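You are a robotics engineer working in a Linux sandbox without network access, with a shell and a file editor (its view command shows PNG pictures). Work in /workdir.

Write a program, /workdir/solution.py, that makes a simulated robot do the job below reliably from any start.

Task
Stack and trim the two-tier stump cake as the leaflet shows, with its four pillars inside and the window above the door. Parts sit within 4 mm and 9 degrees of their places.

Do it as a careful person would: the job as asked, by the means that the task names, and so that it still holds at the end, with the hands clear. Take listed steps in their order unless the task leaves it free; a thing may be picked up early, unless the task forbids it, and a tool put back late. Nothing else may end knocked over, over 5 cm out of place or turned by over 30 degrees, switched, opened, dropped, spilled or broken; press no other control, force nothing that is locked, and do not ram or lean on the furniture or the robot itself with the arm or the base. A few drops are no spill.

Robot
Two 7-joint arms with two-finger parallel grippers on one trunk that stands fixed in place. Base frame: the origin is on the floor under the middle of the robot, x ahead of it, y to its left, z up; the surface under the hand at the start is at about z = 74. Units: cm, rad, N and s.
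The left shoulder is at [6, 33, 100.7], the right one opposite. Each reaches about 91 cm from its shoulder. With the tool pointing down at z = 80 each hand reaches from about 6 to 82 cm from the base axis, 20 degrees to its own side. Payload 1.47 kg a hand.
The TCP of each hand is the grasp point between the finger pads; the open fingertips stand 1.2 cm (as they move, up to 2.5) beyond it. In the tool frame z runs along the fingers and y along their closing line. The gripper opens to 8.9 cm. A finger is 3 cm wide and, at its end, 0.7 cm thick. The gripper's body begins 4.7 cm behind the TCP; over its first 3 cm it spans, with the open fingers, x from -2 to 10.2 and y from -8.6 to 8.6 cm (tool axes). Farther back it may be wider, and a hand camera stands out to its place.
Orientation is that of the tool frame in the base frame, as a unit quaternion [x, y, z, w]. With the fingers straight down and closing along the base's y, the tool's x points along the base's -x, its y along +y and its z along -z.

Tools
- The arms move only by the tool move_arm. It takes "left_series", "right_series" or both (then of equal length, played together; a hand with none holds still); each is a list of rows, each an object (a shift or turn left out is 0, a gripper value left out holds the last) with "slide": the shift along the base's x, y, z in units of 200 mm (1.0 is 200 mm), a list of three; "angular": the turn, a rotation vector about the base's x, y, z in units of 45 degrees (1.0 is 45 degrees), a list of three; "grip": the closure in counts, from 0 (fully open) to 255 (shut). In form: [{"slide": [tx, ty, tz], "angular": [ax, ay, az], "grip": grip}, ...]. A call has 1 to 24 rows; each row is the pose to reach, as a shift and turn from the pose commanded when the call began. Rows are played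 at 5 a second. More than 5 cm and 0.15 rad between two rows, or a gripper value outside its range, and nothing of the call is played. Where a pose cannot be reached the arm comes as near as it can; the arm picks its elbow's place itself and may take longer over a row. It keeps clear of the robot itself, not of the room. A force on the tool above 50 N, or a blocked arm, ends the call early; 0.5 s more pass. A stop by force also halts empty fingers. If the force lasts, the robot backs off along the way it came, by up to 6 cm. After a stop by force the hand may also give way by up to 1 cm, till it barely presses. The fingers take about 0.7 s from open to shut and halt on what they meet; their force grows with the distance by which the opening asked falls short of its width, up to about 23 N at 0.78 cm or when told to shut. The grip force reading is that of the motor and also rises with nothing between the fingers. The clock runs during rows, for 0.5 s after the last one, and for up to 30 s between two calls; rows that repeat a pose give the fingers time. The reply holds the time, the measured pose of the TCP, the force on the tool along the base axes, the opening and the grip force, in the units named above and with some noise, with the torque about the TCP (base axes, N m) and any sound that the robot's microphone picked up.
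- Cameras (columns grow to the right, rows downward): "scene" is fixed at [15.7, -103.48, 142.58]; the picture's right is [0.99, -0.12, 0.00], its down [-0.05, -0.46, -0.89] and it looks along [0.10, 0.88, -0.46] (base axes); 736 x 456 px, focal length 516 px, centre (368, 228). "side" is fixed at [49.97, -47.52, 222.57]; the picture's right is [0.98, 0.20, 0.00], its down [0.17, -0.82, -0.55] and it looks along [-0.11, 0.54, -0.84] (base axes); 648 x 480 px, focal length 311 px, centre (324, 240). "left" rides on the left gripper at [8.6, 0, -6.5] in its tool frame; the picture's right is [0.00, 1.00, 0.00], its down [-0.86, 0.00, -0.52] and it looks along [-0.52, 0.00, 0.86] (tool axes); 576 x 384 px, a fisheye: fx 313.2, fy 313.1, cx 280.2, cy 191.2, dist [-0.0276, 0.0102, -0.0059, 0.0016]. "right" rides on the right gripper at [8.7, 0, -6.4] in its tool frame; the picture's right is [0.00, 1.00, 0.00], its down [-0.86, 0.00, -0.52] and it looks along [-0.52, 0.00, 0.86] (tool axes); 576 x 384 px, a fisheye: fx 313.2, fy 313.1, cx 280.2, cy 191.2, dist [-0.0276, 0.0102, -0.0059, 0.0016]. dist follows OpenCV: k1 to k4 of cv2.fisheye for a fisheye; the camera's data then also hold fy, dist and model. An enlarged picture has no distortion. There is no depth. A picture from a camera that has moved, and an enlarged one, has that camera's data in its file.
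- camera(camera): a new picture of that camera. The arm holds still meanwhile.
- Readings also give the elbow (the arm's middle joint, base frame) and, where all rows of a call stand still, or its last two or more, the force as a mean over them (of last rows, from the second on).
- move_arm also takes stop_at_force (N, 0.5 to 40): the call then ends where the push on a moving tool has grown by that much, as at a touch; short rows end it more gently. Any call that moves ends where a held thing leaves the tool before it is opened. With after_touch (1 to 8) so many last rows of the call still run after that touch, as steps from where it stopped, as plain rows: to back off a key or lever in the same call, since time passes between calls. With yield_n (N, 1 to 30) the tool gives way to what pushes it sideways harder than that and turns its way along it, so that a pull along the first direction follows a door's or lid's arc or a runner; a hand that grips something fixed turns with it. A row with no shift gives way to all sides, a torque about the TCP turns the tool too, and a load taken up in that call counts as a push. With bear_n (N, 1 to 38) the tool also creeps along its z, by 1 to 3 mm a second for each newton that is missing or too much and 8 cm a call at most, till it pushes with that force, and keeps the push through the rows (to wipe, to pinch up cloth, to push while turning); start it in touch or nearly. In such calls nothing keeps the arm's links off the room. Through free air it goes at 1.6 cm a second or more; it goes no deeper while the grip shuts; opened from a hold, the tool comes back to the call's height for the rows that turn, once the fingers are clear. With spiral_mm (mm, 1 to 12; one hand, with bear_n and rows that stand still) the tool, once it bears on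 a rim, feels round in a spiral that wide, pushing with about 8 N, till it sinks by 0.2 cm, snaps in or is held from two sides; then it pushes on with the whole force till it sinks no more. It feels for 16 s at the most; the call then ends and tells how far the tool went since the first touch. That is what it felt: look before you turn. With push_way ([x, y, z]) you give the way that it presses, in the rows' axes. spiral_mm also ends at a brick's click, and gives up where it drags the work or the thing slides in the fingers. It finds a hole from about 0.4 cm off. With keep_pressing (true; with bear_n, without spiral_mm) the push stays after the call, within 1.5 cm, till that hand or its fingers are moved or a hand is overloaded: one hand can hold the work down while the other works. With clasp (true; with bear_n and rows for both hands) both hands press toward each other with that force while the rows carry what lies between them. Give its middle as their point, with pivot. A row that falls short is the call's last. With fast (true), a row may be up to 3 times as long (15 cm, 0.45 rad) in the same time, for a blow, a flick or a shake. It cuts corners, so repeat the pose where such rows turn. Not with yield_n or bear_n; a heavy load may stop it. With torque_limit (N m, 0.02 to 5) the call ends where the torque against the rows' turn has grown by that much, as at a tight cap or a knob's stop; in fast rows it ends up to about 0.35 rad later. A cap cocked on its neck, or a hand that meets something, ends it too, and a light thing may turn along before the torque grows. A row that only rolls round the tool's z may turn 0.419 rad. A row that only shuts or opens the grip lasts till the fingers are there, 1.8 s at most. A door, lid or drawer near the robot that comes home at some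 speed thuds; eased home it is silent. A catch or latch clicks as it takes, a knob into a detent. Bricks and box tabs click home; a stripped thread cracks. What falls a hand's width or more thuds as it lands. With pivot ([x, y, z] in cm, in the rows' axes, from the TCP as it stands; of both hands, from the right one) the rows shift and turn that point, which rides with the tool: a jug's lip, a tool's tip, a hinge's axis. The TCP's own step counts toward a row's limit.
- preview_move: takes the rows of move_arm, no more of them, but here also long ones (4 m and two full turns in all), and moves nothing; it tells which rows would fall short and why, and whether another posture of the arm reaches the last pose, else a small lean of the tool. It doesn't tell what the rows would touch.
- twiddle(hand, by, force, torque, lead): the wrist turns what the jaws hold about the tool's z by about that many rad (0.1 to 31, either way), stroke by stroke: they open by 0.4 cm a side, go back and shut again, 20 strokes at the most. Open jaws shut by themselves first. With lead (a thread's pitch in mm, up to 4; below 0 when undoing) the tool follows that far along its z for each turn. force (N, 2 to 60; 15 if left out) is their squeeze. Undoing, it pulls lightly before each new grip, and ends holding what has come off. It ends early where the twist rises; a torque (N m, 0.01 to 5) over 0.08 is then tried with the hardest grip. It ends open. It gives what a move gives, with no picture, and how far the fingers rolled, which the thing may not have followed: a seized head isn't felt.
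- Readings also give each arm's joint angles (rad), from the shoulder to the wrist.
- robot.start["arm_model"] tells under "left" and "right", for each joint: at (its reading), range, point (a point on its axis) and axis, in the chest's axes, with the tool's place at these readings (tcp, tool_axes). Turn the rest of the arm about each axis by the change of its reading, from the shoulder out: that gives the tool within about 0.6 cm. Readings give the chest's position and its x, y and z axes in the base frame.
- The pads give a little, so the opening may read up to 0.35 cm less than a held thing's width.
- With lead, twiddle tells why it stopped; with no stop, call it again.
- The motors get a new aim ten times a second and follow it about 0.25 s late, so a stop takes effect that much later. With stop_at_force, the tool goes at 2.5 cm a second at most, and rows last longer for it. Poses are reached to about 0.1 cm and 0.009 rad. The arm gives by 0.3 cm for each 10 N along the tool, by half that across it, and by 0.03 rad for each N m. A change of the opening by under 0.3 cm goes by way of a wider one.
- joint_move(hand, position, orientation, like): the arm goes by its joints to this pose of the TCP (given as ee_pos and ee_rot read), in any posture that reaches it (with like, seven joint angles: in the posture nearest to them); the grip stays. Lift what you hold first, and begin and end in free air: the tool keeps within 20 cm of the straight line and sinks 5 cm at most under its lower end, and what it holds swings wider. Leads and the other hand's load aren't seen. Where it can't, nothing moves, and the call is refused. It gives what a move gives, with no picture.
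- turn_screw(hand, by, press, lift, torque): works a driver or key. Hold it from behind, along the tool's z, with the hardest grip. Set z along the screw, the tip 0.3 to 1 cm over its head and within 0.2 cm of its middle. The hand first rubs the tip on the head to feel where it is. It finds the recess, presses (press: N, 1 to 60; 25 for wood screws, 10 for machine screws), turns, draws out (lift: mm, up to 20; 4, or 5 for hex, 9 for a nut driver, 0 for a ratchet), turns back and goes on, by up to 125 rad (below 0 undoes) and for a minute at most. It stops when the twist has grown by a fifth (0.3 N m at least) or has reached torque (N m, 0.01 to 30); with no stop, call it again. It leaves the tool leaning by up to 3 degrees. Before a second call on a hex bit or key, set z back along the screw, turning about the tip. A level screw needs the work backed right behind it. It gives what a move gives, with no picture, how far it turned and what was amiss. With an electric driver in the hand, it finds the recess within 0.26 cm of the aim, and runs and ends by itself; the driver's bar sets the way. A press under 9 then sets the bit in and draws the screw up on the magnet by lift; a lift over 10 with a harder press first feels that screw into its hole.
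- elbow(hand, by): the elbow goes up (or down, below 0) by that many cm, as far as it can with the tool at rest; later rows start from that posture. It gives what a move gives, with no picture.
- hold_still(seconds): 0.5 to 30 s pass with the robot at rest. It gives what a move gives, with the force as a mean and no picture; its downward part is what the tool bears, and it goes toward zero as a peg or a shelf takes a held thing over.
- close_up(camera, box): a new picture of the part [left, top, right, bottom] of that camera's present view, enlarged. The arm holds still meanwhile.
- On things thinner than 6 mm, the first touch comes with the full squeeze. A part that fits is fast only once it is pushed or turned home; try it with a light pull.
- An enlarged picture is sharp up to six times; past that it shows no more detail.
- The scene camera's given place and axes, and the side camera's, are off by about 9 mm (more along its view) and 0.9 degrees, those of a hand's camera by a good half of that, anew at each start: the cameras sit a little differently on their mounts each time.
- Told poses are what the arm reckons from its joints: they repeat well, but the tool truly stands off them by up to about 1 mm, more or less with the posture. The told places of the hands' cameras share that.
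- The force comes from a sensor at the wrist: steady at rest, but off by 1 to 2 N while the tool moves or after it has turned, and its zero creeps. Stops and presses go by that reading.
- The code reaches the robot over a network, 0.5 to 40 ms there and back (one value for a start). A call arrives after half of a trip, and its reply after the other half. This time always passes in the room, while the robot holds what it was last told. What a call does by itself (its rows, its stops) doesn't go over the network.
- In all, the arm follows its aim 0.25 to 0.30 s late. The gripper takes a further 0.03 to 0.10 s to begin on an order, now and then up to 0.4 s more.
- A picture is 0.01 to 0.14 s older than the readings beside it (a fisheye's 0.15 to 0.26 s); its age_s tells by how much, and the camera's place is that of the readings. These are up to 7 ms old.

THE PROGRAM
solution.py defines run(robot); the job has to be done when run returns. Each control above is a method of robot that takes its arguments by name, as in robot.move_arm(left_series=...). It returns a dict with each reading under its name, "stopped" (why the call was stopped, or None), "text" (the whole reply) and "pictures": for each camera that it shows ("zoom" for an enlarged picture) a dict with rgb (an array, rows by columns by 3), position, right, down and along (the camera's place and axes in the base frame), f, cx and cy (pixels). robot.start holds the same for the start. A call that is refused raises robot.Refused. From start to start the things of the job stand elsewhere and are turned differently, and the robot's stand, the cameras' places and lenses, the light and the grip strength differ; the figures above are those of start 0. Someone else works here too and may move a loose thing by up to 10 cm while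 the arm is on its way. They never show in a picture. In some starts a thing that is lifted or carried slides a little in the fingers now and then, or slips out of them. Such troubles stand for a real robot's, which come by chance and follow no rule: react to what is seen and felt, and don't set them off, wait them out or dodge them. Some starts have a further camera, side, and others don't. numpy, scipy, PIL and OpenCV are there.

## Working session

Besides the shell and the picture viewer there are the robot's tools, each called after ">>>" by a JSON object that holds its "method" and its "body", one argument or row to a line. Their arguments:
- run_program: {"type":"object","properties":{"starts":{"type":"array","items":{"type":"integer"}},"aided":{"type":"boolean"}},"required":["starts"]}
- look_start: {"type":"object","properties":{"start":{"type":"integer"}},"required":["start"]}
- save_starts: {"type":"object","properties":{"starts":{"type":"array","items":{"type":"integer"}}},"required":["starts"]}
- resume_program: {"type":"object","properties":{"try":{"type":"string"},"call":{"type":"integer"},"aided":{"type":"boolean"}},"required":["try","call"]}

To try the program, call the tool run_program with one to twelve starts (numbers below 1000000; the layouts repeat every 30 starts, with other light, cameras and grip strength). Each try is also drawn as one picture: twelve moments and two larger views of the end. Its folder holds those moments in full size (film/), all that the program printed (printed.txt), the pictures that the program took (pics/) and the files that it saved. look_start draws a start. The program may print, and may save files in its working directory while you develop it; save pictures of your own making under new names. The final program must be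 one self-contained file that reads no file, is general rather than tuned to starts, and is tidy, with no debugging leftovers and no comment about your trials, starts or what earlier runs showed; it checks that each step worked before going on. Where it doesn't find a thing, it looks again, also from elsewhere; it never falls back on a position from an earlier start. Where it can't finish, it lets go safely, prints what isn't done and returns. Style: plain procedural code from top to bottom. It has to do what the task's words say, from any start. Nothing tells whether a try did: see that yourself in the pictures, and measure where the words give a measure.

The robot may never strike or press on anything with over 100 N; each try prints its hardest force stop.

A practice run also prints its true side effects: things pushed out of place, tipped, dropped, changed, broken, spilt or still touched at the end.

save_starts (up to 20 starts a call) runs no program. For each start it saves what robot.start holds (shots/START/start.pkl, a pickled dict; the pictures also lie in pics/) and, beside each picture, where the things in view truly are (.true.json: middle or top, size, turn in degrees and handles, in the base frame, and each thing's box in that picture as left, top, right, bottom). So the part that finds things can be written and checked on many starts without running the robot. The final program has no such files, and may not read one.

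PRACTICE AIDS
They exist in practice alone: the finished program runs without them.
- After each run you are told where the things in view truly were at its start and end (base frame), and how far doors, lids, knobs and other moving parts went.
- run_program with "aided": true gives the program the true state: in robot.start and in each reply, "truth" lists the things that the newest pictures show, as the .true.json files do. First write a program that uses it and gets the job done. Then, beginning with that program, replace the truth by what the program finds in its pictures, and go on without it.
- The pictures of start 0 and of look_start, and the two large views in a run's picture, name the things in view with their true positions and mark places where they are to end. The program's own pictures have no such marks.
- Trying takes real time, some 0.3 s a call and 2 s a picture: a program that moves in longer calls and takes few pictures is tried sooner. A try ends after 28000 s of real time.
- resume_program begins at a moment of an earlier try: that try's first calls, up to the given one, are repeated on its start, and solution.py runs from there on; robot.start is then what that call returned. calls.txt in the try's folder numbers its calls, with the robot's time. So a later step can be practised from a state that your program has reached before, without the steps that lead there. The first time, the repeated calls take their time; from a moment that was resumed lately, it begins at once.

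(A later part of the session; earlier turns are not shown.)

View /workdir/pics/m1.png

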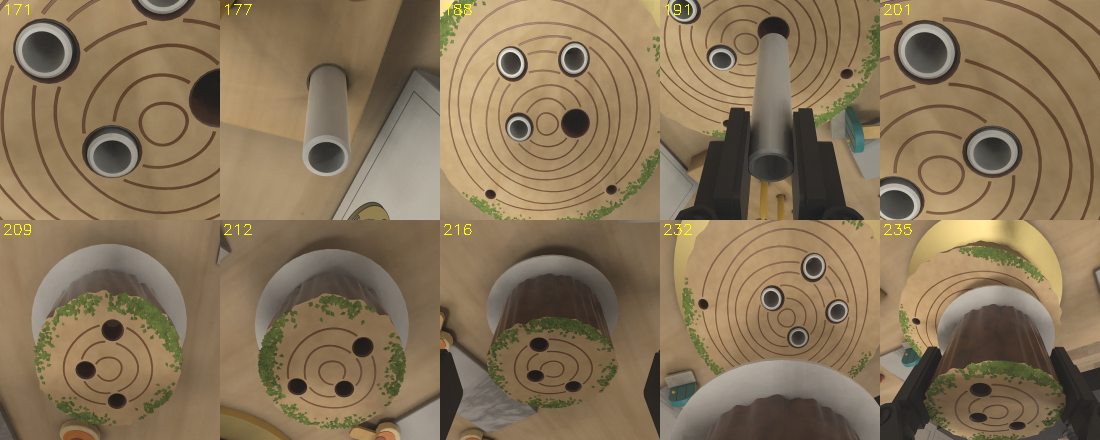

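>>> {"method": "run_program", "body": {
  "starts": [250,251,252,253,254,255,256,257,258,259]
}}

```text
start 250: the program ran to its end; ended at 811 s after 518 calls; force stops 0; side effects: none; picture: runs/059_start250/film.png
truly, at the start (base frame, cm): large stump tier middle [47.4, 4.5, 79.1], turned -89.0 degrees; cake pillar middle [53.2, 41.8, 79.1], turned -84.0 degrees; cake pillar middle [53.8, 36.7, 79.1], turned -84.0 degrees; cake pillar middle [54.3, 31.5, 79.1], turned -84.0 degrees; cake pillar middle [54.8, 26.3, 79.1], turned -84.0 degrees; small stump tier middle [53.9, -18.8, 80.6], turned -77.0 degrees; beeswax candle middle [48.1, 36.5, 78.2], turned -84.0 degrees; beeswax candle middle [48.5, 32.5, 78.2], turned -84.0 degrees; beeswax candle middle [48.9, 28.5, 78.2], turned -84.0 degrees; marzipan toadstool middle [33.9, 42.1, 75.0], turned -129.0 degrees; marzipan toadstool middle [62.6, 34.9, 75.0], turned -163.0 degrees; marzipan shelf fungus middle [29.0, -0.1, 74.7], turned 27.0 degrees; marzipan shelf fungus middle [29.4, -12.0, 75.1], turned -166.0 degrees; marzipan shelf fungus middle [36.3, -29.6, 75.5], turned 44.0 degrees; marzipan fairy door middle [32.4, 22.6, 76.6], turned 85.0 degrees; pillar block middle [51.2, 33.8, 75.4], turned -84.0 degrees
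truly, at the end (base frame, cm): large stump tier middle [47.4, 4.5, 79.1], turned -89.0 degrees; cake pillar middle [51.3, 6.8, 79.8], turned -116.0 degrees; cake pillar middle [51.4, 2.4, 79.8], turned -157.0 degrees; cake pillar middle [47.1, 6.6, 79.8], turned -153.0 degrees; cake pillar middle [47.3, 2.4, 79.8], turned 177.0 degrees; small stump tier middle [49.3, 4.6, 87.0], turned -88.0 degrees; beeswax candle middle [47.9, 4.6, 92.4], turned -177.0 degrees; beeswax candle middle [49.6, 7.0, 92.4], turned -132.0 degrees; beeswax candle middle [49.7, 2.1, 92.4], turned 107.0 degrees; marzipan toadstool middle [41.7, -0.6, 85.1], turned 93.0 degrees; marzipan toadstool middle [41.7, 9.5, 85.1], turned 122.0 degrees; marzipan shelf fungus middle [40.4, 11.0, 80.4], turned -134.0 degrees; marzipan shelf fungus middle [40.8, -2.4, 81.0], turned -44.0 degrees; marzipan shelf fungus middle [43.9, -4.3, 78.2], turned -21.0 degrees; marzipan fairy door middle [38.0, 4.2, 77.8], turned -89.0 degrees; marble door board middle [38.2, 30.0, 74.4], turned -90.0 degrees
The cake is stacked and trimmed.

start 251: the program ran to its end; ended at 962 s after 616 calls; force stops 0; side effects: none; picture: runs/059_start251/film.png
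truly, at the start (base frame, cm): large stump tier middle [58.4, 6.2, 79.1], turned -88.0 degrees; cake pillar middle [65.8, 41.5, 79.1], turned -90.0 degrees; cake pillar middle [65.8, 36.3, 79.1], turned -90.0 degrees; cake pillar middle [65.9, 31.1, 79.1], turned -90.0 degrees; cake pillar middle [65.9, 25.9, 79.1], turned -90.0 degrees; small stump tier middle [64.5, -18.2, 80.6], turned -72.0 degrees; beeswax candle middle [60.2, 36.7, 78.2], turned -90.0 degrees; beeswax candle middle [60.2, 32.7, 78.2], turned -90.0 degrees; beeswax candle middle [60.3, 28.7, 78.2], turned -90.0 degrees; marzipan toadstool middle [39.2, 26.9, 75.0], turned -145.0 degrees; marzipan toadstool middle [78.0, 31.1, 75.0], turned 96.0 degrees; marzipan shelf fungus middle [39.0, 15.8, 74.7], turned -40.0 degrees; marzipan shelf fungus middle [41.9, -41.6, 74.7], turned 71.0 degrees; marzipan shelf fungus middle [46.7, -26.8, 75.5], turned -20.0 degrees; marzipan fairy door middle [48.4, 40.8, 76.6], turned 84.0 degrees; marble marzipan board middle [47.9, -23.1, 74.4], turned -85.0 degrees
truly, at the end (base frame, cm): large stump tier middle [58.4, 6.2, 79.1], turned -88.0 degrees; cake pillar middle [62.3, 8.5, 79.8], turned -110.0 degrees; cake pillar middle [62.6, 4.2, 79.8], turned -137.0 degrees; cake pillar middle [58.2, 8.3, 79.8], turned -30.0 degrees; cake pillar middle [58.4, 4.0, 79.8], turned -108.0 degrees; small stump tier middle [60.4, 6.3, 87.0], turned -85.0 degrees; beeswax candle middle [59.0, 6.1, 92.4], turned -115.0 degrees; beeswax candle middle [60.7, 8.6, 92.4], turned -115.0 degrees; beeswax candle middle [61.0, 3.8, 92.4], turned -26.0 degrees; marzipan toadstool middle [52.8, 0.9, 85.1], turned 151.0 degrees; marzipan toadstool middle [52.7, 11.3,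 85.1], turned 107.0 degrees; marzipan shelf fungus middle [51.9, -0.8, 81.0], turned -44.0 degrees; marzipan shelf fungus middle [55.1, -2.7, 78.2], turned -21.0 degrees; marzipan shelf fungus middle [51.5, 12.8, 80.4], turned -134.0 degrees; marzipan fairy door middle [49.1, 5.9, 77.8], turned -88.0 degrees
The cake is stacked and trimmed.

start 252: the program ran to its end; ended at 840 s after 504 calls; force stops 0; side effects: none; picture: runs/059_start252/film.png
truly, at the start (base frame, cm): large stump tier middle [42.4, -9.3, 79.1], turned 174.0 degrees; cake pillar middle [61.0, 26.3, 79.1], turned -90.0 degrees; cake pillar middle [61.0, 21.1, 79.1], turned -90.0 degrees; cake pillar middle [61.0, 15.9, 79.1], turned -90.0 degrees; cake pillar middle [61.0, 10.7, 79.1], turned -90.0 degrees; small stump tier middle [57.0, -32.0, 80.6], turned -91.0 degrees; beeswax candle middle [55.4, 21.5, 78.2], turned -90.0 degrees; beeswax candle middle [55.4, 17.5, 78.2], turned -90.0 degrees; beeswax candle middle [55.4, 13.5, 78.2], turned -90.0 degrees; marzipan toadstool middle [63.0, -5.5, 75.0], turned 23.0 degrees; marzipan toadstool middle [62.4, 36.1, 75.0], turned 120.0 degrees; marzipan shelf fungus middle [64.8, -45.9, 74.7], turned -58.0 degrees; marzipan shelf fungus middle [52.9, -44.9, 74.7], turned 150.0 degrees; marzipan shelf fungus middle [36.2, -33.0, 75.4], turned -51.0 degrees; marzipan fairy door middle [40.9, 22.3, 77.0], turned 134.0 degrees; marble door board middle [44.3, 15.6, 74.4], turned -102.0 degrees
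truly, at the end (base frame, cm): large stump tier middle [42.4, -9.3, 79.1], turned 174.0 degrees; cake pillar middle [44.0, -13.7, 79.8], turned 50.0 degrees; cake pillar middle [39.9, -13.2, 79.8], turned -137.0 degrees; cake pillar middle [44.5, -9.4, 79.8], turned -156.0 degrees; cake pillar middle [40.3, -9.0, 79.8], turned -110.0 degrees; small stump tier middle [42.2, -11.3, 87.0], turned 174.0 degrees; beeswax candle middle [42.4, -10.0, 92.4], turned -65.0 degrees; beeswax candle middle [44.6, -12.0, 92.4], turned -5.0 degrees; beeswax candle middle [39.9, -11.5, 92.4], turned -96.0 degrees; marzipan toadstool middle [48.2, -4.4, 85.1], turned 11.0 degrees; marzipan toadstool middle [38.1, -3.1, 85.1], turned 8.0 degrees; marzipan shelf fungus middle [36.5, -1.9, 81.0], turned -141.0 degrees; marzipan shelf fungus middle [34.1, -4.7, 78.2], turned -119.0 degrees; marzipan shelf fungus middle [49.8, -3.4, 80.4], turned 129.0 degrees; marzipan fairy door middle [43.4, -0.1, 77.8], turned 173.0 degrees; marble marzipan board middle [42.2, -38.5, 74.4], turned -90.0 degrees
The cake is stacked and trimmed.

start 253: the program ran to its end; ended at 881 s after 544 calls; force stops 0; side effects: none; picture: runs/059_start253/film.png
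truly, at the start (base frame, cm): large stump tier middle [53.8, -3.7, 79.1], turned -88.0 degrees; cake pillar middle [60.4, 31.2, 79.1], turned -85.0 degrees; cake pillar middle [60.9, 26.0, 79.1], turned -85.0 degrees; cake pillar middle [61.3, 20.8, 79.1], turned -85.0 degrees; cake pillar middle [61.7, 15.6, 79.1], turned -85.0 degrees; small stump tier middle [58.6, -35.7, 80.6], turned -107.0 degrees; beeswax candle middle [55.2, 25.9, 78.2], turned -85.0 degrees; beeswax candle middle [55.6, 22.0, 78.2], turned -85.0 degrees; beeswax candle middle [55.9, 18.0, 78.2], turned -85.0 degrees; marzipan toadstool middle [35.3, 11.1, 75.0], turned 64.0 degrees; marzipan toadstool middle [34.1, -5.2, 75.0], turned 51.0 degrees; marzipan shelf fungus middle [47.7, -23.2, 75.5], turned -58.0 degrees; marzipan shelf fungus middle [36.0, -46.1, 75.3], turned -167.0 degrees; marzipan shelf fungus middle [34.3, -17.8, 74.7], turned -84.0 degrees; marzipan fairy door middle [40.1, 31.5, 76.6], turned -155.0 degrees; marble door board middle [43.2, 20.0, 74.4], turned -90.0 degrees
truly, at the end (base frame, cm): large stump tier middle [53.8, -3.7, 79.1], turned -88.0 degrees; cake pillar middle [57.8, -1.4, 79.8], turned -93.0 degrees; cake pillar middle [57.9, -5.6, 79.8], turned -14.0 degrees; cake pillar middle [53.5, -1.6, 79.8], turned -104.0 degrees; cake pillar middle [53.7, -5.7, 79.8], turned -103.0 degrees; small stump tier middle [55.8, -3.6, 87.0], turned -87.0 degrees; beeswax candle middle [54.5, -3.6, 92.4], turned -13.0 degrees; beeswax candle middle [56.1, -1.1, 92.4], turned 33.0 degrees; beeswax candle middle [56.4, -5.9, 92.4], turned -102.0 degrees; marzipan toadstool middle [48.1, 1.3, 85.1], turned 101.0 degrees; marzipan toadstool middle [48.2,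 -8.9, 85.1], turned 154.0 degrees; marzipan shelf fungus middle [50.5, -12.6, 78.2], turned -21.0 degrees; marzipan shelf fungus middle [47.3, -10.7, 81.0], turned -43.0 degrees; marzipan shelf fungus middle [46.8, 2.8, 80.4], turned -134.0 degrees; marzipan fairy door middle [44.5, -4.0, 77.8], turned -88.0 degrees; marble marzipan board middle [42.2, -33.5, 74.4], turned -90.0 degrees
The cake is stacked and trimmed.

start 254: the program ran to its end; ended at 1036 s after 621 calls; force stops 0; side effects: none; picture: runs/059_start254/film.png
truly, at the start (base frame, cm): large stump tier middle [62.7, 5.0, 79.1], turned -90.0 degrees; cake pillar middle [70.3, 40.8, 79.1], turned -89.0 degrees; cake pillar middle [70.4, 35.6, 79.1], turned -89.0 degrees; cake pillar middle [70.5, 30.4, 79.1], turned -89.0 degrees; cake pillar middle [70.5, 25.2, 79.1], turned -89.0 degrees; small stump tier middle [70.6, -19.5, 80.6], turned -86.0 degrees; beeswax candle middle [64.8, 36.0, 78.2], turned -89.0 degrees; beeswax candle middle [64.8, 32.0, 78.2], turned -89.0 degrees; beeswax candle middle [64.9, 28.0, 78.2], turned -89.0 degrees; marzipan toadstool middle [86.1, 31.9, 75.0], turned 62.0 degrees; marzipan toadstool middle [52.5, 35.9, 75.8], turned 76.0 degrees; marzipan shelf fungus middle [47.3, -13.6, 75.5], turned -108.0 degrees; marzipan shelf fungus middle [44.5, 15.6, 74.7], turned 81.0 degrees; marzipan shelf fungus middle [43.7, -25.4, 74.7], turned -31.0 degrees; marzipan fairy door middle [57.0, 22.9, 77.0], turned 87.0 degrees; marble door board middle [54.6, 30.5, 74.4], turned -104.0 degrees
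truly, at the end (base frame, cm): large stump tier middle [62.7, 5.0, 79.1], turned -90.0 degrees; cake pillar middle [66.8, 7.2, 79.8], turned -113.0 degrees; cake pillar middle [66.8, 2.9, 79.8], turned -46.0 degrees; cake pillar middle [62.6, 7.1, 79.8], turned -90.0 degrees; cake pillar middle [62.6, 2.9, 79.8], turned -114.0 degrees; small stump tier middle [64.7, 5.0, 87.0], turned -89.0 degrees; beeswax candle middle [63.3, 5.0, 92.4], turned 16.0 degrees; beeswax candle middle [65.1, 7.4, 92.4], turned 31.0 degrees; beeswax candle middle [65.2, 2.7, 92.4], turned -150.0 degrees; marzipan toadstool middle [57.2, 10.1, 85.1], turned 120.0 degrees; marzipan toadstool middle [57.1, 0.0, 85.1], turned 108.0 degrees; marzipan shelf fungus middle [56.0, -1.8, 81.0], turned -45.0 degrees; marzipan shelf fungus middle [59.1, -3.8, 78.2], turned -22.0 degrees; marzipan shelf fungus middle [56.0, 11.7, 80.4], turned -135.0 degrees; marzipan fairy door middle [53.4, 4.9, 77.8], turned -89.0 degrees
The cake is stacked and trimmed.

start 255: the program ran to its end; ended at 867 s after 537 calls; force stops 0; side effects: none; picture: runs/059_start255/film.png
truly, at the start (base frame, cm): large stump tier middle [46.4, 5.5, 79.1], turned -85.0 degrees; cake pillar middle [55.1, 45.1, 79.1], turned -97.0 degrees; cake pillar middle [54.4, 40.0, 79.1], turned -97.0 degrees; cake pillar middle [53.8, 34.8, 79.1], turned -97.0 degrees; cake pillar middle [53.1, 29.6, 79.1], turned -97.0 degrees; small stump tier middle [56.0, -18.9, 80.6], turned -83.0 degrees; beeswax candle middle [48.9, 41.1, 78.2], turned -97.0 degrees; beeswax candle middle [48.4, 37.1, 78.2], turned -97.0 degrees; beeswax candle middle [47.9, 33.2, 78.2], turned -97.0 degrees; marzipan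 toadstool middle [27.5, 27.1, 75.0], turned -149.0 degrees; marzipan toadstool middle [67.7, 39.2, 75.0], turned -18.0 degrees; marzipan shelf fungus middle [43.3, -19.5, 75.3], turned -164.0 degrees; marzipan shelf fungus middle [30.1, -17.9, 75.0], turned 111.0 degrees; marzipan shelf fungus middle [37.8, -33.8, 75.5], turned 145.0 degrees; marzipan fairy door middle [36.5, 37.7, 77.4], turned -51.0 degrees; pillar block middle [51.3, 37.7, 75.4], turned -97.0 degrees
truly, at the end (base frame, cm): large stump tier middle [46.4, 5.5, 79.1], turned -85.0 degrees; cake pillar middle [50.3, 7.9, 79.8], turned -132.0 degrees; cake pillar middle [50.6, 3.8, 79.8], turned -139.0 degrees; cake pillar middle [46.0, 7.6, 79.8], turned -115.0 degrees; cake pillar middle [46.5, 3.4, 79.8], turned -112.0 degrees; small stump tier middle [48.4, 5.6, 87.0], turned -83.0 degrees; beeswax candle middle [47.1, 5.5, 92.4], turned -143.0 degrees; beeswax candle middle [48.5, 8.2, 92.4], turned -83.0 degrees; beeswax candle middle [49.1, 3.4, 92.4], turned 171.0 degrees; marzipan toadstool middle [41.0, 0.0, 85.1], turned 62.0 degrees; marzipan toadstool middle [40.4, 10.2, 85.1], turned 126.0 degrees; marzipan shelf fungus middle [39.2, 11.7, 80.4], turned -130.0 degrees; marzipan shelf fungus middle [40.3, -1.8, 81.0], turned -40.0 degrees; marzipan shelf fungus middle [43.4, -3.6, 78.2], turned -18.0 degrees; marzipan fairy door middle [37.1, 4.8, 77.8], turned -85.0 degrees; marble door board middle [37.6, 33.7, 74.4], turned -87.0 degrees
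The cake is stacked and trimmed.

start 256: the program ran to its end; ended at 972 s after 598 calls; force stops 0; side effects: none; picture: runs/059_start256/film.png
truly, at the start (base frame, cm): large stump tier middle [59.8, 8.6, 79.1], turned -88.0 degrees; cake pillar middle [65.5, 47.4, 79.1], turned -93.0 degrees; cake pillar middle [65.3, 42.2, 79.1], turned -93.0 degrees; cake pillar middle [65.0, 37.0, 79.1], turned -93.0 degrees; cake pillar middle [64.8, 31.8, 79.1], turned -93.0 degrees; small stump tier middle [63.9, -22.5, 80.6], turned -112.0 degrees; beeswax candle middle [59.7, 42.9, 78.2], turned -93.0 degrees; beeswax candle middle [59.5, 38.9, 78.2], turned -93.0 degrees; beeswax candle middle [59.3, 34.9, 78.2], turned -93.0 degrees; marzipan toadstool middle [79.1, 38.1, 75.0], turned 112.0 degrees; marzipan toadstool middle [41.2, 23.6, 75.0], turned 87.0 degrees; marzipan shelf fungus middle [42.4, -36.1, 74.7], turned 29.0 degrees; marzipan shelf fungus middle [43.8, -22.5, 75.5], turned 25.0 degrees; marzipan shelf fungus middle [39.0, 0.7, 74.7], turned 127.0 degrees; marzipan fairy door middle [47.7, 34.1, 77.4], turned -153.0 degrees; marble door board middle [48.0, 38.5, 74.4], turned -102.0 degrees
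truly, at the end (base frame, cm): large stump tier middle [59.9, 8.6, 79.1], turned -88.0 degrees; cake pillar middle [63.9, 10.9, 79.8], turned 137.0 degrees; cake pillar middle [64.1, 6.6, 79.8], turned 70.0 degrees; cake pillar middle [59.6, 10.7, 79.8], turned -26.0 degrees; cake pillar middle [59.8, 6.6, 79.8], turned -2.0 degrees; small stump tier middle [61.8, 8.7, 87.0], turned -89.0 degrees; beeswax candle middle [60.4, 8.8, 92.4], turned 91.0 degrees; beeswax candle middle [62.1, 11.2, 92.4], turned 92.0 degrees; beeswax candle middle [62.2, 6.4, 92.4], turned 77.0 degrees; marzipan toadstool middle [54.2, 13.6, 85.1], turned 97.0 degrees; marzipan toadstool middle [54.3, 3.3, 85.1], turned 152.0 degrees; marzipan shelf fungus middle [56.7, -0.3, 78.2], turned -20.0 degrees; marzipan shelf fungus middle [52.8, 15.0, 80.4], turned -133.0 degrees; marzipan shelf fungus middle [53.5, 1.6, 81.0], turned -43.0 degrees; marzipan fairy door middle [50.6, 8.2, 77.8], turned -88.0 degrees; marble door board middle [48.0, 38.5, 74.4], turned -102.0 degrees
The cake is stacked and trimmed.

start 257: the program ran to its end; ended at 878 s after 537 calls; force stops 0; side effects: none; picture: runs/059_start257/film.png
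truly, at the start (base frame, cm): large stump tier middle [54.0, 4.0, 79.1], turned -88.0 degrees; cake pillar middle [64.5, 40.2, 79.1], turned -90.0 degrees; cake pillar middle [64.4, 35.0, 79.1], turned -90.0 degrees; cake pillar middle [64.4, 29.8, 79.1], turned -90.0 degrees; cake pillar middle [64.3, 24.6, 79.1], turned -90.0 degrees; small stump tier middle [56.9, -37.7, 77.6], turned 151.0 degrees; beeswax candle middle [58.8, 35.5, 78.2], turned -90.0 degrees; beeswax candle middle [58.8, 31.5, 78.2], turned -90.0 degrees; beeswax candle middle [58.8, 27.5, 78.2], turned -90.0 degrees; marzipan toadstool middle [50.6, 47.1, 75.0], turned -81.0 degrees; marzipan toadstool middle [34.5, 20.0, 75.0], turned 15.0 degrees; marzipan shelf fungus middle [35.3, 6.6, 74.7], turned 150.0 degrees; marzipan shelf fungus middle [45.8, -23.5, 75.5], turned -52.0 degrees; marzipan shelf fungus middle [41.1, -35.9, 75.5], turned 135.0 degrees; marzipan fairy door middle [49.6, 32.9, 77.4], turned -131.0 degrees; marble door board middle [46.0, 29.4, 74.4], turned -90.0 degrees
truly, at the end (base frame, cm): large stump tier middle [54.0, 4.0, 79.1], turned -88.0 degrees; cake pillar middle [58.1, 6.2, 79.8], turned -149.0 degrees; cake pillar middle [58.2, 2.0, 79.8], turned -87.0 degrees; cake pillar middle [53.8, 6.1, 79.8], turned -89.0 degrees; cake pillar middle [53.9, 1.9, 79.8], turned -111.0 degrees; small stump tier middle [56.0, 4.0, 87.0], turned -88.0 degrees; beeswax candle middle [54.6, 3.9, 92.4], turned 16.0 degrees; beeswax candle middle [56.3, 6.4, 92.4], turned 26.0 degrees; beeswax candle middle [56.5, 1.7, 92.4], turned -130.0 degrees; marzipan toadstool middle [48.3, 9.0, 85.1], turned 115.0 degrees; marzipan toadstool middle [48.4, -1.2, 85.1], turned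 170.0 degrees; marzipan shelf fungus middle [47.4, -2.9, 81.0], turned -43.0 degrees; marzipan shelf fungus middle [47.1, 10.5, 80.4], turned -134.0 degrees; marzipan shelf fungus middle [50.7, -4.9, 78.2], turned -21.0 degrees; marzipan fairy door middle [44.7, 3.7, 77.8], turned -89.0 degrees; marble door board middle [46.0, 29.4, 74.4], turned -90.0 degrees
The cake is stacked and trimmed.

start 258: the program ran to its end; ended at 861 s after 529 calls; force stops 0; side effects: none; picture: runs/059_start258/film.png
truly, at the start (base frame, cm): large stump tier middle [52.3, 5.4, 79.1], turned -90.0 degrees; cake pillar middle [61.6, 40.8, 79.1], turned -88.0 degrees; cake pillar middle [61.8, 35.6, 79.1], turned -88.0 degrees; cake pillar middle [61.9, 30.4, 79.1], turned -88.0 degrees; cake pillar middle [62.1, 25.2, 79.1], turned -88.0 degrees; small stump tier middle [57.3, -23.6, 80.6], turned -95.0 degrees; beeswax candle middle [56.2, 35.8, 78.2], turned -88.0 degrees; beeswax candle middle [56.3, 31.8, 78.2], turned -88.0 degrees; beeswax candle middle [56.4, 27.8, 78.2], turned -88.0 degrees; marzipan toadstool middle [49.6, 29.0, 75.5], turned -95.0 degrees; marzipan toadstool middle [36.0, 37.0, 75.0], turned -109.0 degrees; marzipan shelf fungus middle [37.1, -41.8, 74.7], turned -51.0 degrees; marzipan shelf fungus middle [40.8, -11.9, 75.5], turned -92.0 degrees; marzipan shelf fungus middle [57.4, -38.0, 74.7], turned -19.0 degrees; marzipan fairy door middle [33.7, 13.7, 76.6], turned 167.0 degrees; pillar block middle [59.1, 32.9, 75.4], turned -88.0 degrees
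truly, at the end (base frame, cm): large stump tier middle [52.3, 5.4, 79.1], turned -90.0 degrees; cake pillar middle [56.4, 7.5, 79.8], turned -122.0 degrees; cake pillar middle [56.5, 3.3, 79.8], turned -127.0 degrees; cake pillar middle [52.3, 7.6, 79.8], turned -104.0 degrees; cake pillar middle [52.3, 3.4, 79.8], turned -111.0 degrees; small stump tier middle [54.4, 5.4, 87.0], turned -90.0 degrees; beeswax candle middle [53.1, 5.5, 92.4], turned -119.0 degrees; beeswax candle middle [54.8, 7.9, 92.4], turned -89.0 degrees; beeswax candle middle [54.9, 3.0, 92.4], turned 164.0 degrees; marzipan toadstool middle [46.6, 0.4, 85.1], turned 75.0 degrees; marzipan toadstool middle [46.9, 10.7, 85.1], turned -1.0 degrees; marzipan shelf fungus middle [45.6, -1.3, 81.0], turned -45.0 degrees; marzipan shelf fungus middle [45.6, 12.2, 80.4], turned -135.0 degrees; marzipan shelf fungus middle [48.7, -3.3, 78.2], turned -23.0 degrees; marzipan fairy door middle [43.0, 5.5, 77.8], turned -90.0 degrees
The cake is stacked and trimmed.

start 259: the program ran to its end; ended at 881 s after 537 calls; force stops 0; side effects: none; picture: runs/059_start259/film.png
truly, at the start (base frame, cm): large stump tier middle [62.0, 5.7, 79.1], turned -87.0 degrees; cake pillar middle [73.6, 43.4, 79.1], turned -86.0 degrees; cake pillar middle [74.0, 38.2, 79.1], turned -86.0 degrees; cake pillar middle [74.3, 33.0, 79.1], turned -86.0 degrees; cake pillar middle [74.6, 27.8, 79.1], turned -86.0 degrees; small stump tier middle [70.7, -19.4, 80.6], turned -89.0 degrees; beeswax candle middle [68.3, 38.2, 78.2], turned -86.0 degrees; beeswax candle middle [68.6, 34.2, 78.2], turned -86.0 degrees; beeswax candle middle [68.9, 30.2, 78.2], turned -86.0 degrees; marzipan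 toadstool middle [47.3, 43.1, 75.0], turned -43.0 degrees; marzipan toadstool middle [57.6, 27.6, 75.8], turned -141.0 degrees; marzipan shelf fungus middle [72.0, -31.3, 74.7], turned -127.0 degrees; marzipan shelf fungus middle [45.9, -26.4, 75.1], turned -102.0 degrees; marzipan shelf fungus middle [58.0, -27.3, 75.4], turned 131.0 degrees; marzipan fairy door middle [43.1, 10.1, 76.6], turned 4.0 degrees; marble door board middle [56.9, 29.6, 74.4], turned -55.0 degrees
truly, at the end (base frame, cm): large stump tier middle [62.0, 5.7, 79.1], turned -87.0 degrees; cake pillar middle [66.1, 8.0, 79.8], turned -103.0 degrees; cake pillar middle [66.3, 3.9, 79.8], turned -118.0 degrees; cake pillar middle [61.8, 7.8, 79.8], turned -153.0 degrees; cake pillar middle [62.0, 3.6, 79.8], turned 126.0 degrees; small stump tier middle [64.0, 5.8, 87.0], turned -87.0 degrees; beeswax candle middle [62.7, 5.7, 92.4], turned -12.0 degrees; beeswax candle middle [64.3, 8.2, 92.4], turned 32.0 degrees; beeswax candle middle [64.6, 3.4, 92.4], turned 121.0 degrees; marzipan toadstool middle [56.5, 0.4, 85.1], turned 154.0 degrees; marzipan toadstool middle [56.3, 10.7, 85.1], turned 121.0 degrees; marzipan shelf fungus middle [58.8, -3.2, 78.2], turned -20.0 degrees; marzipan shelf fungus middle [55.0, 12.1, 80.4], turned -132.0 degrees; marzipan shelf fungus middle [55.6, -1.4, 81.0], turned -42.0 degrees; marzipan fairy door middle [52.7, 5.3, 77.8], turned -87.0 degrees
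The cake is stacked and trimmed.
```

```bash
cd /workdir && cat > dev/e059.txt <<'E'
250|47.4 4.5 -89|P 51.3 6.8 79.8 51.4 2.4 79.8 47.1 6.6 79.8 47.3 2.4 79.8|T 49.3 4.6 87 -88|C 47.9 4.6 92.4 49.6 7 92.4 49.7 2.1 92.4|M 41.7 -.6 85.1 41.7 9.5 85.1|F 40.4 11 80.4 -134 40.8 -2.4 81 -44 43.9 -4.3 78.2 -21|D 38 4.2 77.8 -89
251|58.4 6.2 -88|P 62.3 8.5 79.8 62.6 4.2 79.8 58.2 8.3 79.8 58.4 4 79.8|T 60.4 6.3 87 -85|C 59 6.1 92.4 60.7 8.6 92.4 61 3.8 92.4|M 52.8 .9 85.1 52.7 11.3 85.1|F 51.9 -.8 81 -44 55.1 -2.7 78.2 -21 51.5 12.8 80.4 -134|D 49.1 5.9 77.8 -88
252|42.4 -9.3 174|P 44 -13.7 79.8 39.9 -13.2 79.8 44.5 -9.4 79.8 40.3 -9 79.8|T 42.2 -11.3 87 174|C 42.4 -10 92.4 44.6 -12 92.4 39.9 -11.5 92.4|M 48.2 -4.4 85.1 38.1 -3.1 85.1|F 36.5 -1.9 81 -141 34.1 -4.7 78.2 -119 49.8 -3.4 80.4 129|D 43.4 -.1 77.8 173
253|53.8 -3.7 -88|P 57.8 -1.4 79.8 57.9 -5.6 79.8 53.5 -1.6 79.8 53.7 -5.7 79.8|T 55.8 -3.6 87 -87|C 54.5 -3.6 92.4 56.1 -1.1 92.4 56.4 -5.9 92.4|M 48.1 1.3 85.1 48.2 -8.9 85.1|F 50.5 -12.6 78.2 -21 47.3 -10.7 81 -43 46.8 2.8 80.4 -134|D 44.5 -4 77.8 -88
254|62.7 5 -90|P 66.8 7.2 79.8 66.8 2.9 79.8 62.6 7.1 79.8 62.6 2.9 79.8|T 64.7 5 87 -89|C 63.3 5 92.4 65.1 7.4 92.4 65.2 2.7 92.4|M 57.2 10.1 85.1 57.1 0 85.1|F 56 -1.8 81 -45 59.1 -3.8 78.2 -22 56 11.7 80.4 -135|D 53.4 4.9 77.8 -89
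255|46.4 5.5 -85|P 50.3 7.9 79.8 50.6 3.8 79.8 46 7.6 79.8 46.5 3.4 79.8|T 48.4 5.6 87 -83|C 47.1 5.5 92.4 48.5 8.2 92.4 49.1 3.4 92.4|M 41 0 85.1 40.4 10.2 85.1|F 39.2 11.7 80.4 -130 40.3 -1.8 81 -40 43.4 -3.6 78.2 -18|D 37.1 4.8 77.8 -85
256|59.9 8.6 -88|P 63.9 10.9 79.8 64.1 6.6 79.8 59.6 10.7 79.8 59.8 6.6 79.8|T 61.8 8.7 87 -89|C 60.4 8.8 92.4 62.1 11.2 92.4 62.2 6.4 92.4|M 54.2 13.6 85.1 54.3 3.3 85.1|F 56.7 -.3 78.2 -20 52.8 15 80.4 -133 53.5 1.6 81 -43|D 50.6 8.2 77.8 -88
257|54 4 -88|P 58.1 6.2 79.8 58.2 2 79.8 53.8 6.1 79.8 53.9 1.9 79.8|T 56 4 87 -88|C 54.6 3.9 92.4 56.3 6.4 92.4 56.5 1.7 92.4|M 48.3 9 85.1 48.4 -1.2 85.1|F 47.4 -2.9 81 -43 47.1 10.5 80.4 -134 50.7 -4.9 78.2 -21|D 44.7 3.7 77.8 -89
258|52.3 5.4 -90|P 56.4 7.5 79.8 56.5 3.3 79.8 52.3 7.6 79.8 52.3 3.4 79.8|T 54.4 5.4 87 -90|C 53.1 5.5 92.4 54.8 7.9 92.4 54.9 3 92.4|M 46.6 .4 85.1 46.9 10.7 85.1|F 45.6 -1.3 81 -45 45.6 12.2 80.4 -135 48.7 -3.3 78.2 -23|D 43 5.5 77.8 -90
259|62 5.7 -87|P 66.1 8 79.8 66.3 3.9 79.8 61.8 7.8 79.8 62 3.6 79.8|T 64 5.8 87 -87|C 62.7 5.7 92.4 64.3 8.2 92.4 64.6 3.4 92.4|M 56.5 .4 85.1 56.3 10.7 85.1|F 58.8 -3.2 78.2 -20 55 12.1 80.4 -132 55.6 -1.4 81 -42|D 52.7 5.3 77.8 -87
E
cd dev && python3 meas.py e059.txt
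```

```text
250 14 P 0.21 T 0.12 C 0.17 M 0.15 F 0.25 D 0.14 yaw 1.0
251 14 P 0.15 T 0.03 C 0.14 M 0.12 F 0.19 D 0.10 yaw 3.0
252 14 P 0.12 T 0.01 C 0.15 M 0.09 F 0.12 D 0.15 yaw 1.0
253 14 P 0.13 T 0.03 C 0.16 M 0.07 F 0.16 D 0.10 yaw 1.0
254 14 P 0.10 T 0.00 C 0.14 M 0.11 F 0.10 D 0.14 yaw 1.0
255 14 P 0.12 T 0.07 C 0.13 M 0.15 F 0.16 D 0.14 yaw 2.0
256 14 P 0.13 T 0.11 C 0.22 M 0.12 F 0.24 D 0.12 yaw 1.0
257 14 P 0.09 T 0.07 C 0.12 M 0.07 F 0.14 D 0.10 yaw 1.0
258 14 P 0.15 T 0.10 C 0.22 M 0.15 F 0.16 D 0.14 yaw 1.0
259 14 P 0.12 T 0.01 C 0.10 M 0.12 F 0.12 D 0.13 yaw 1.0
```

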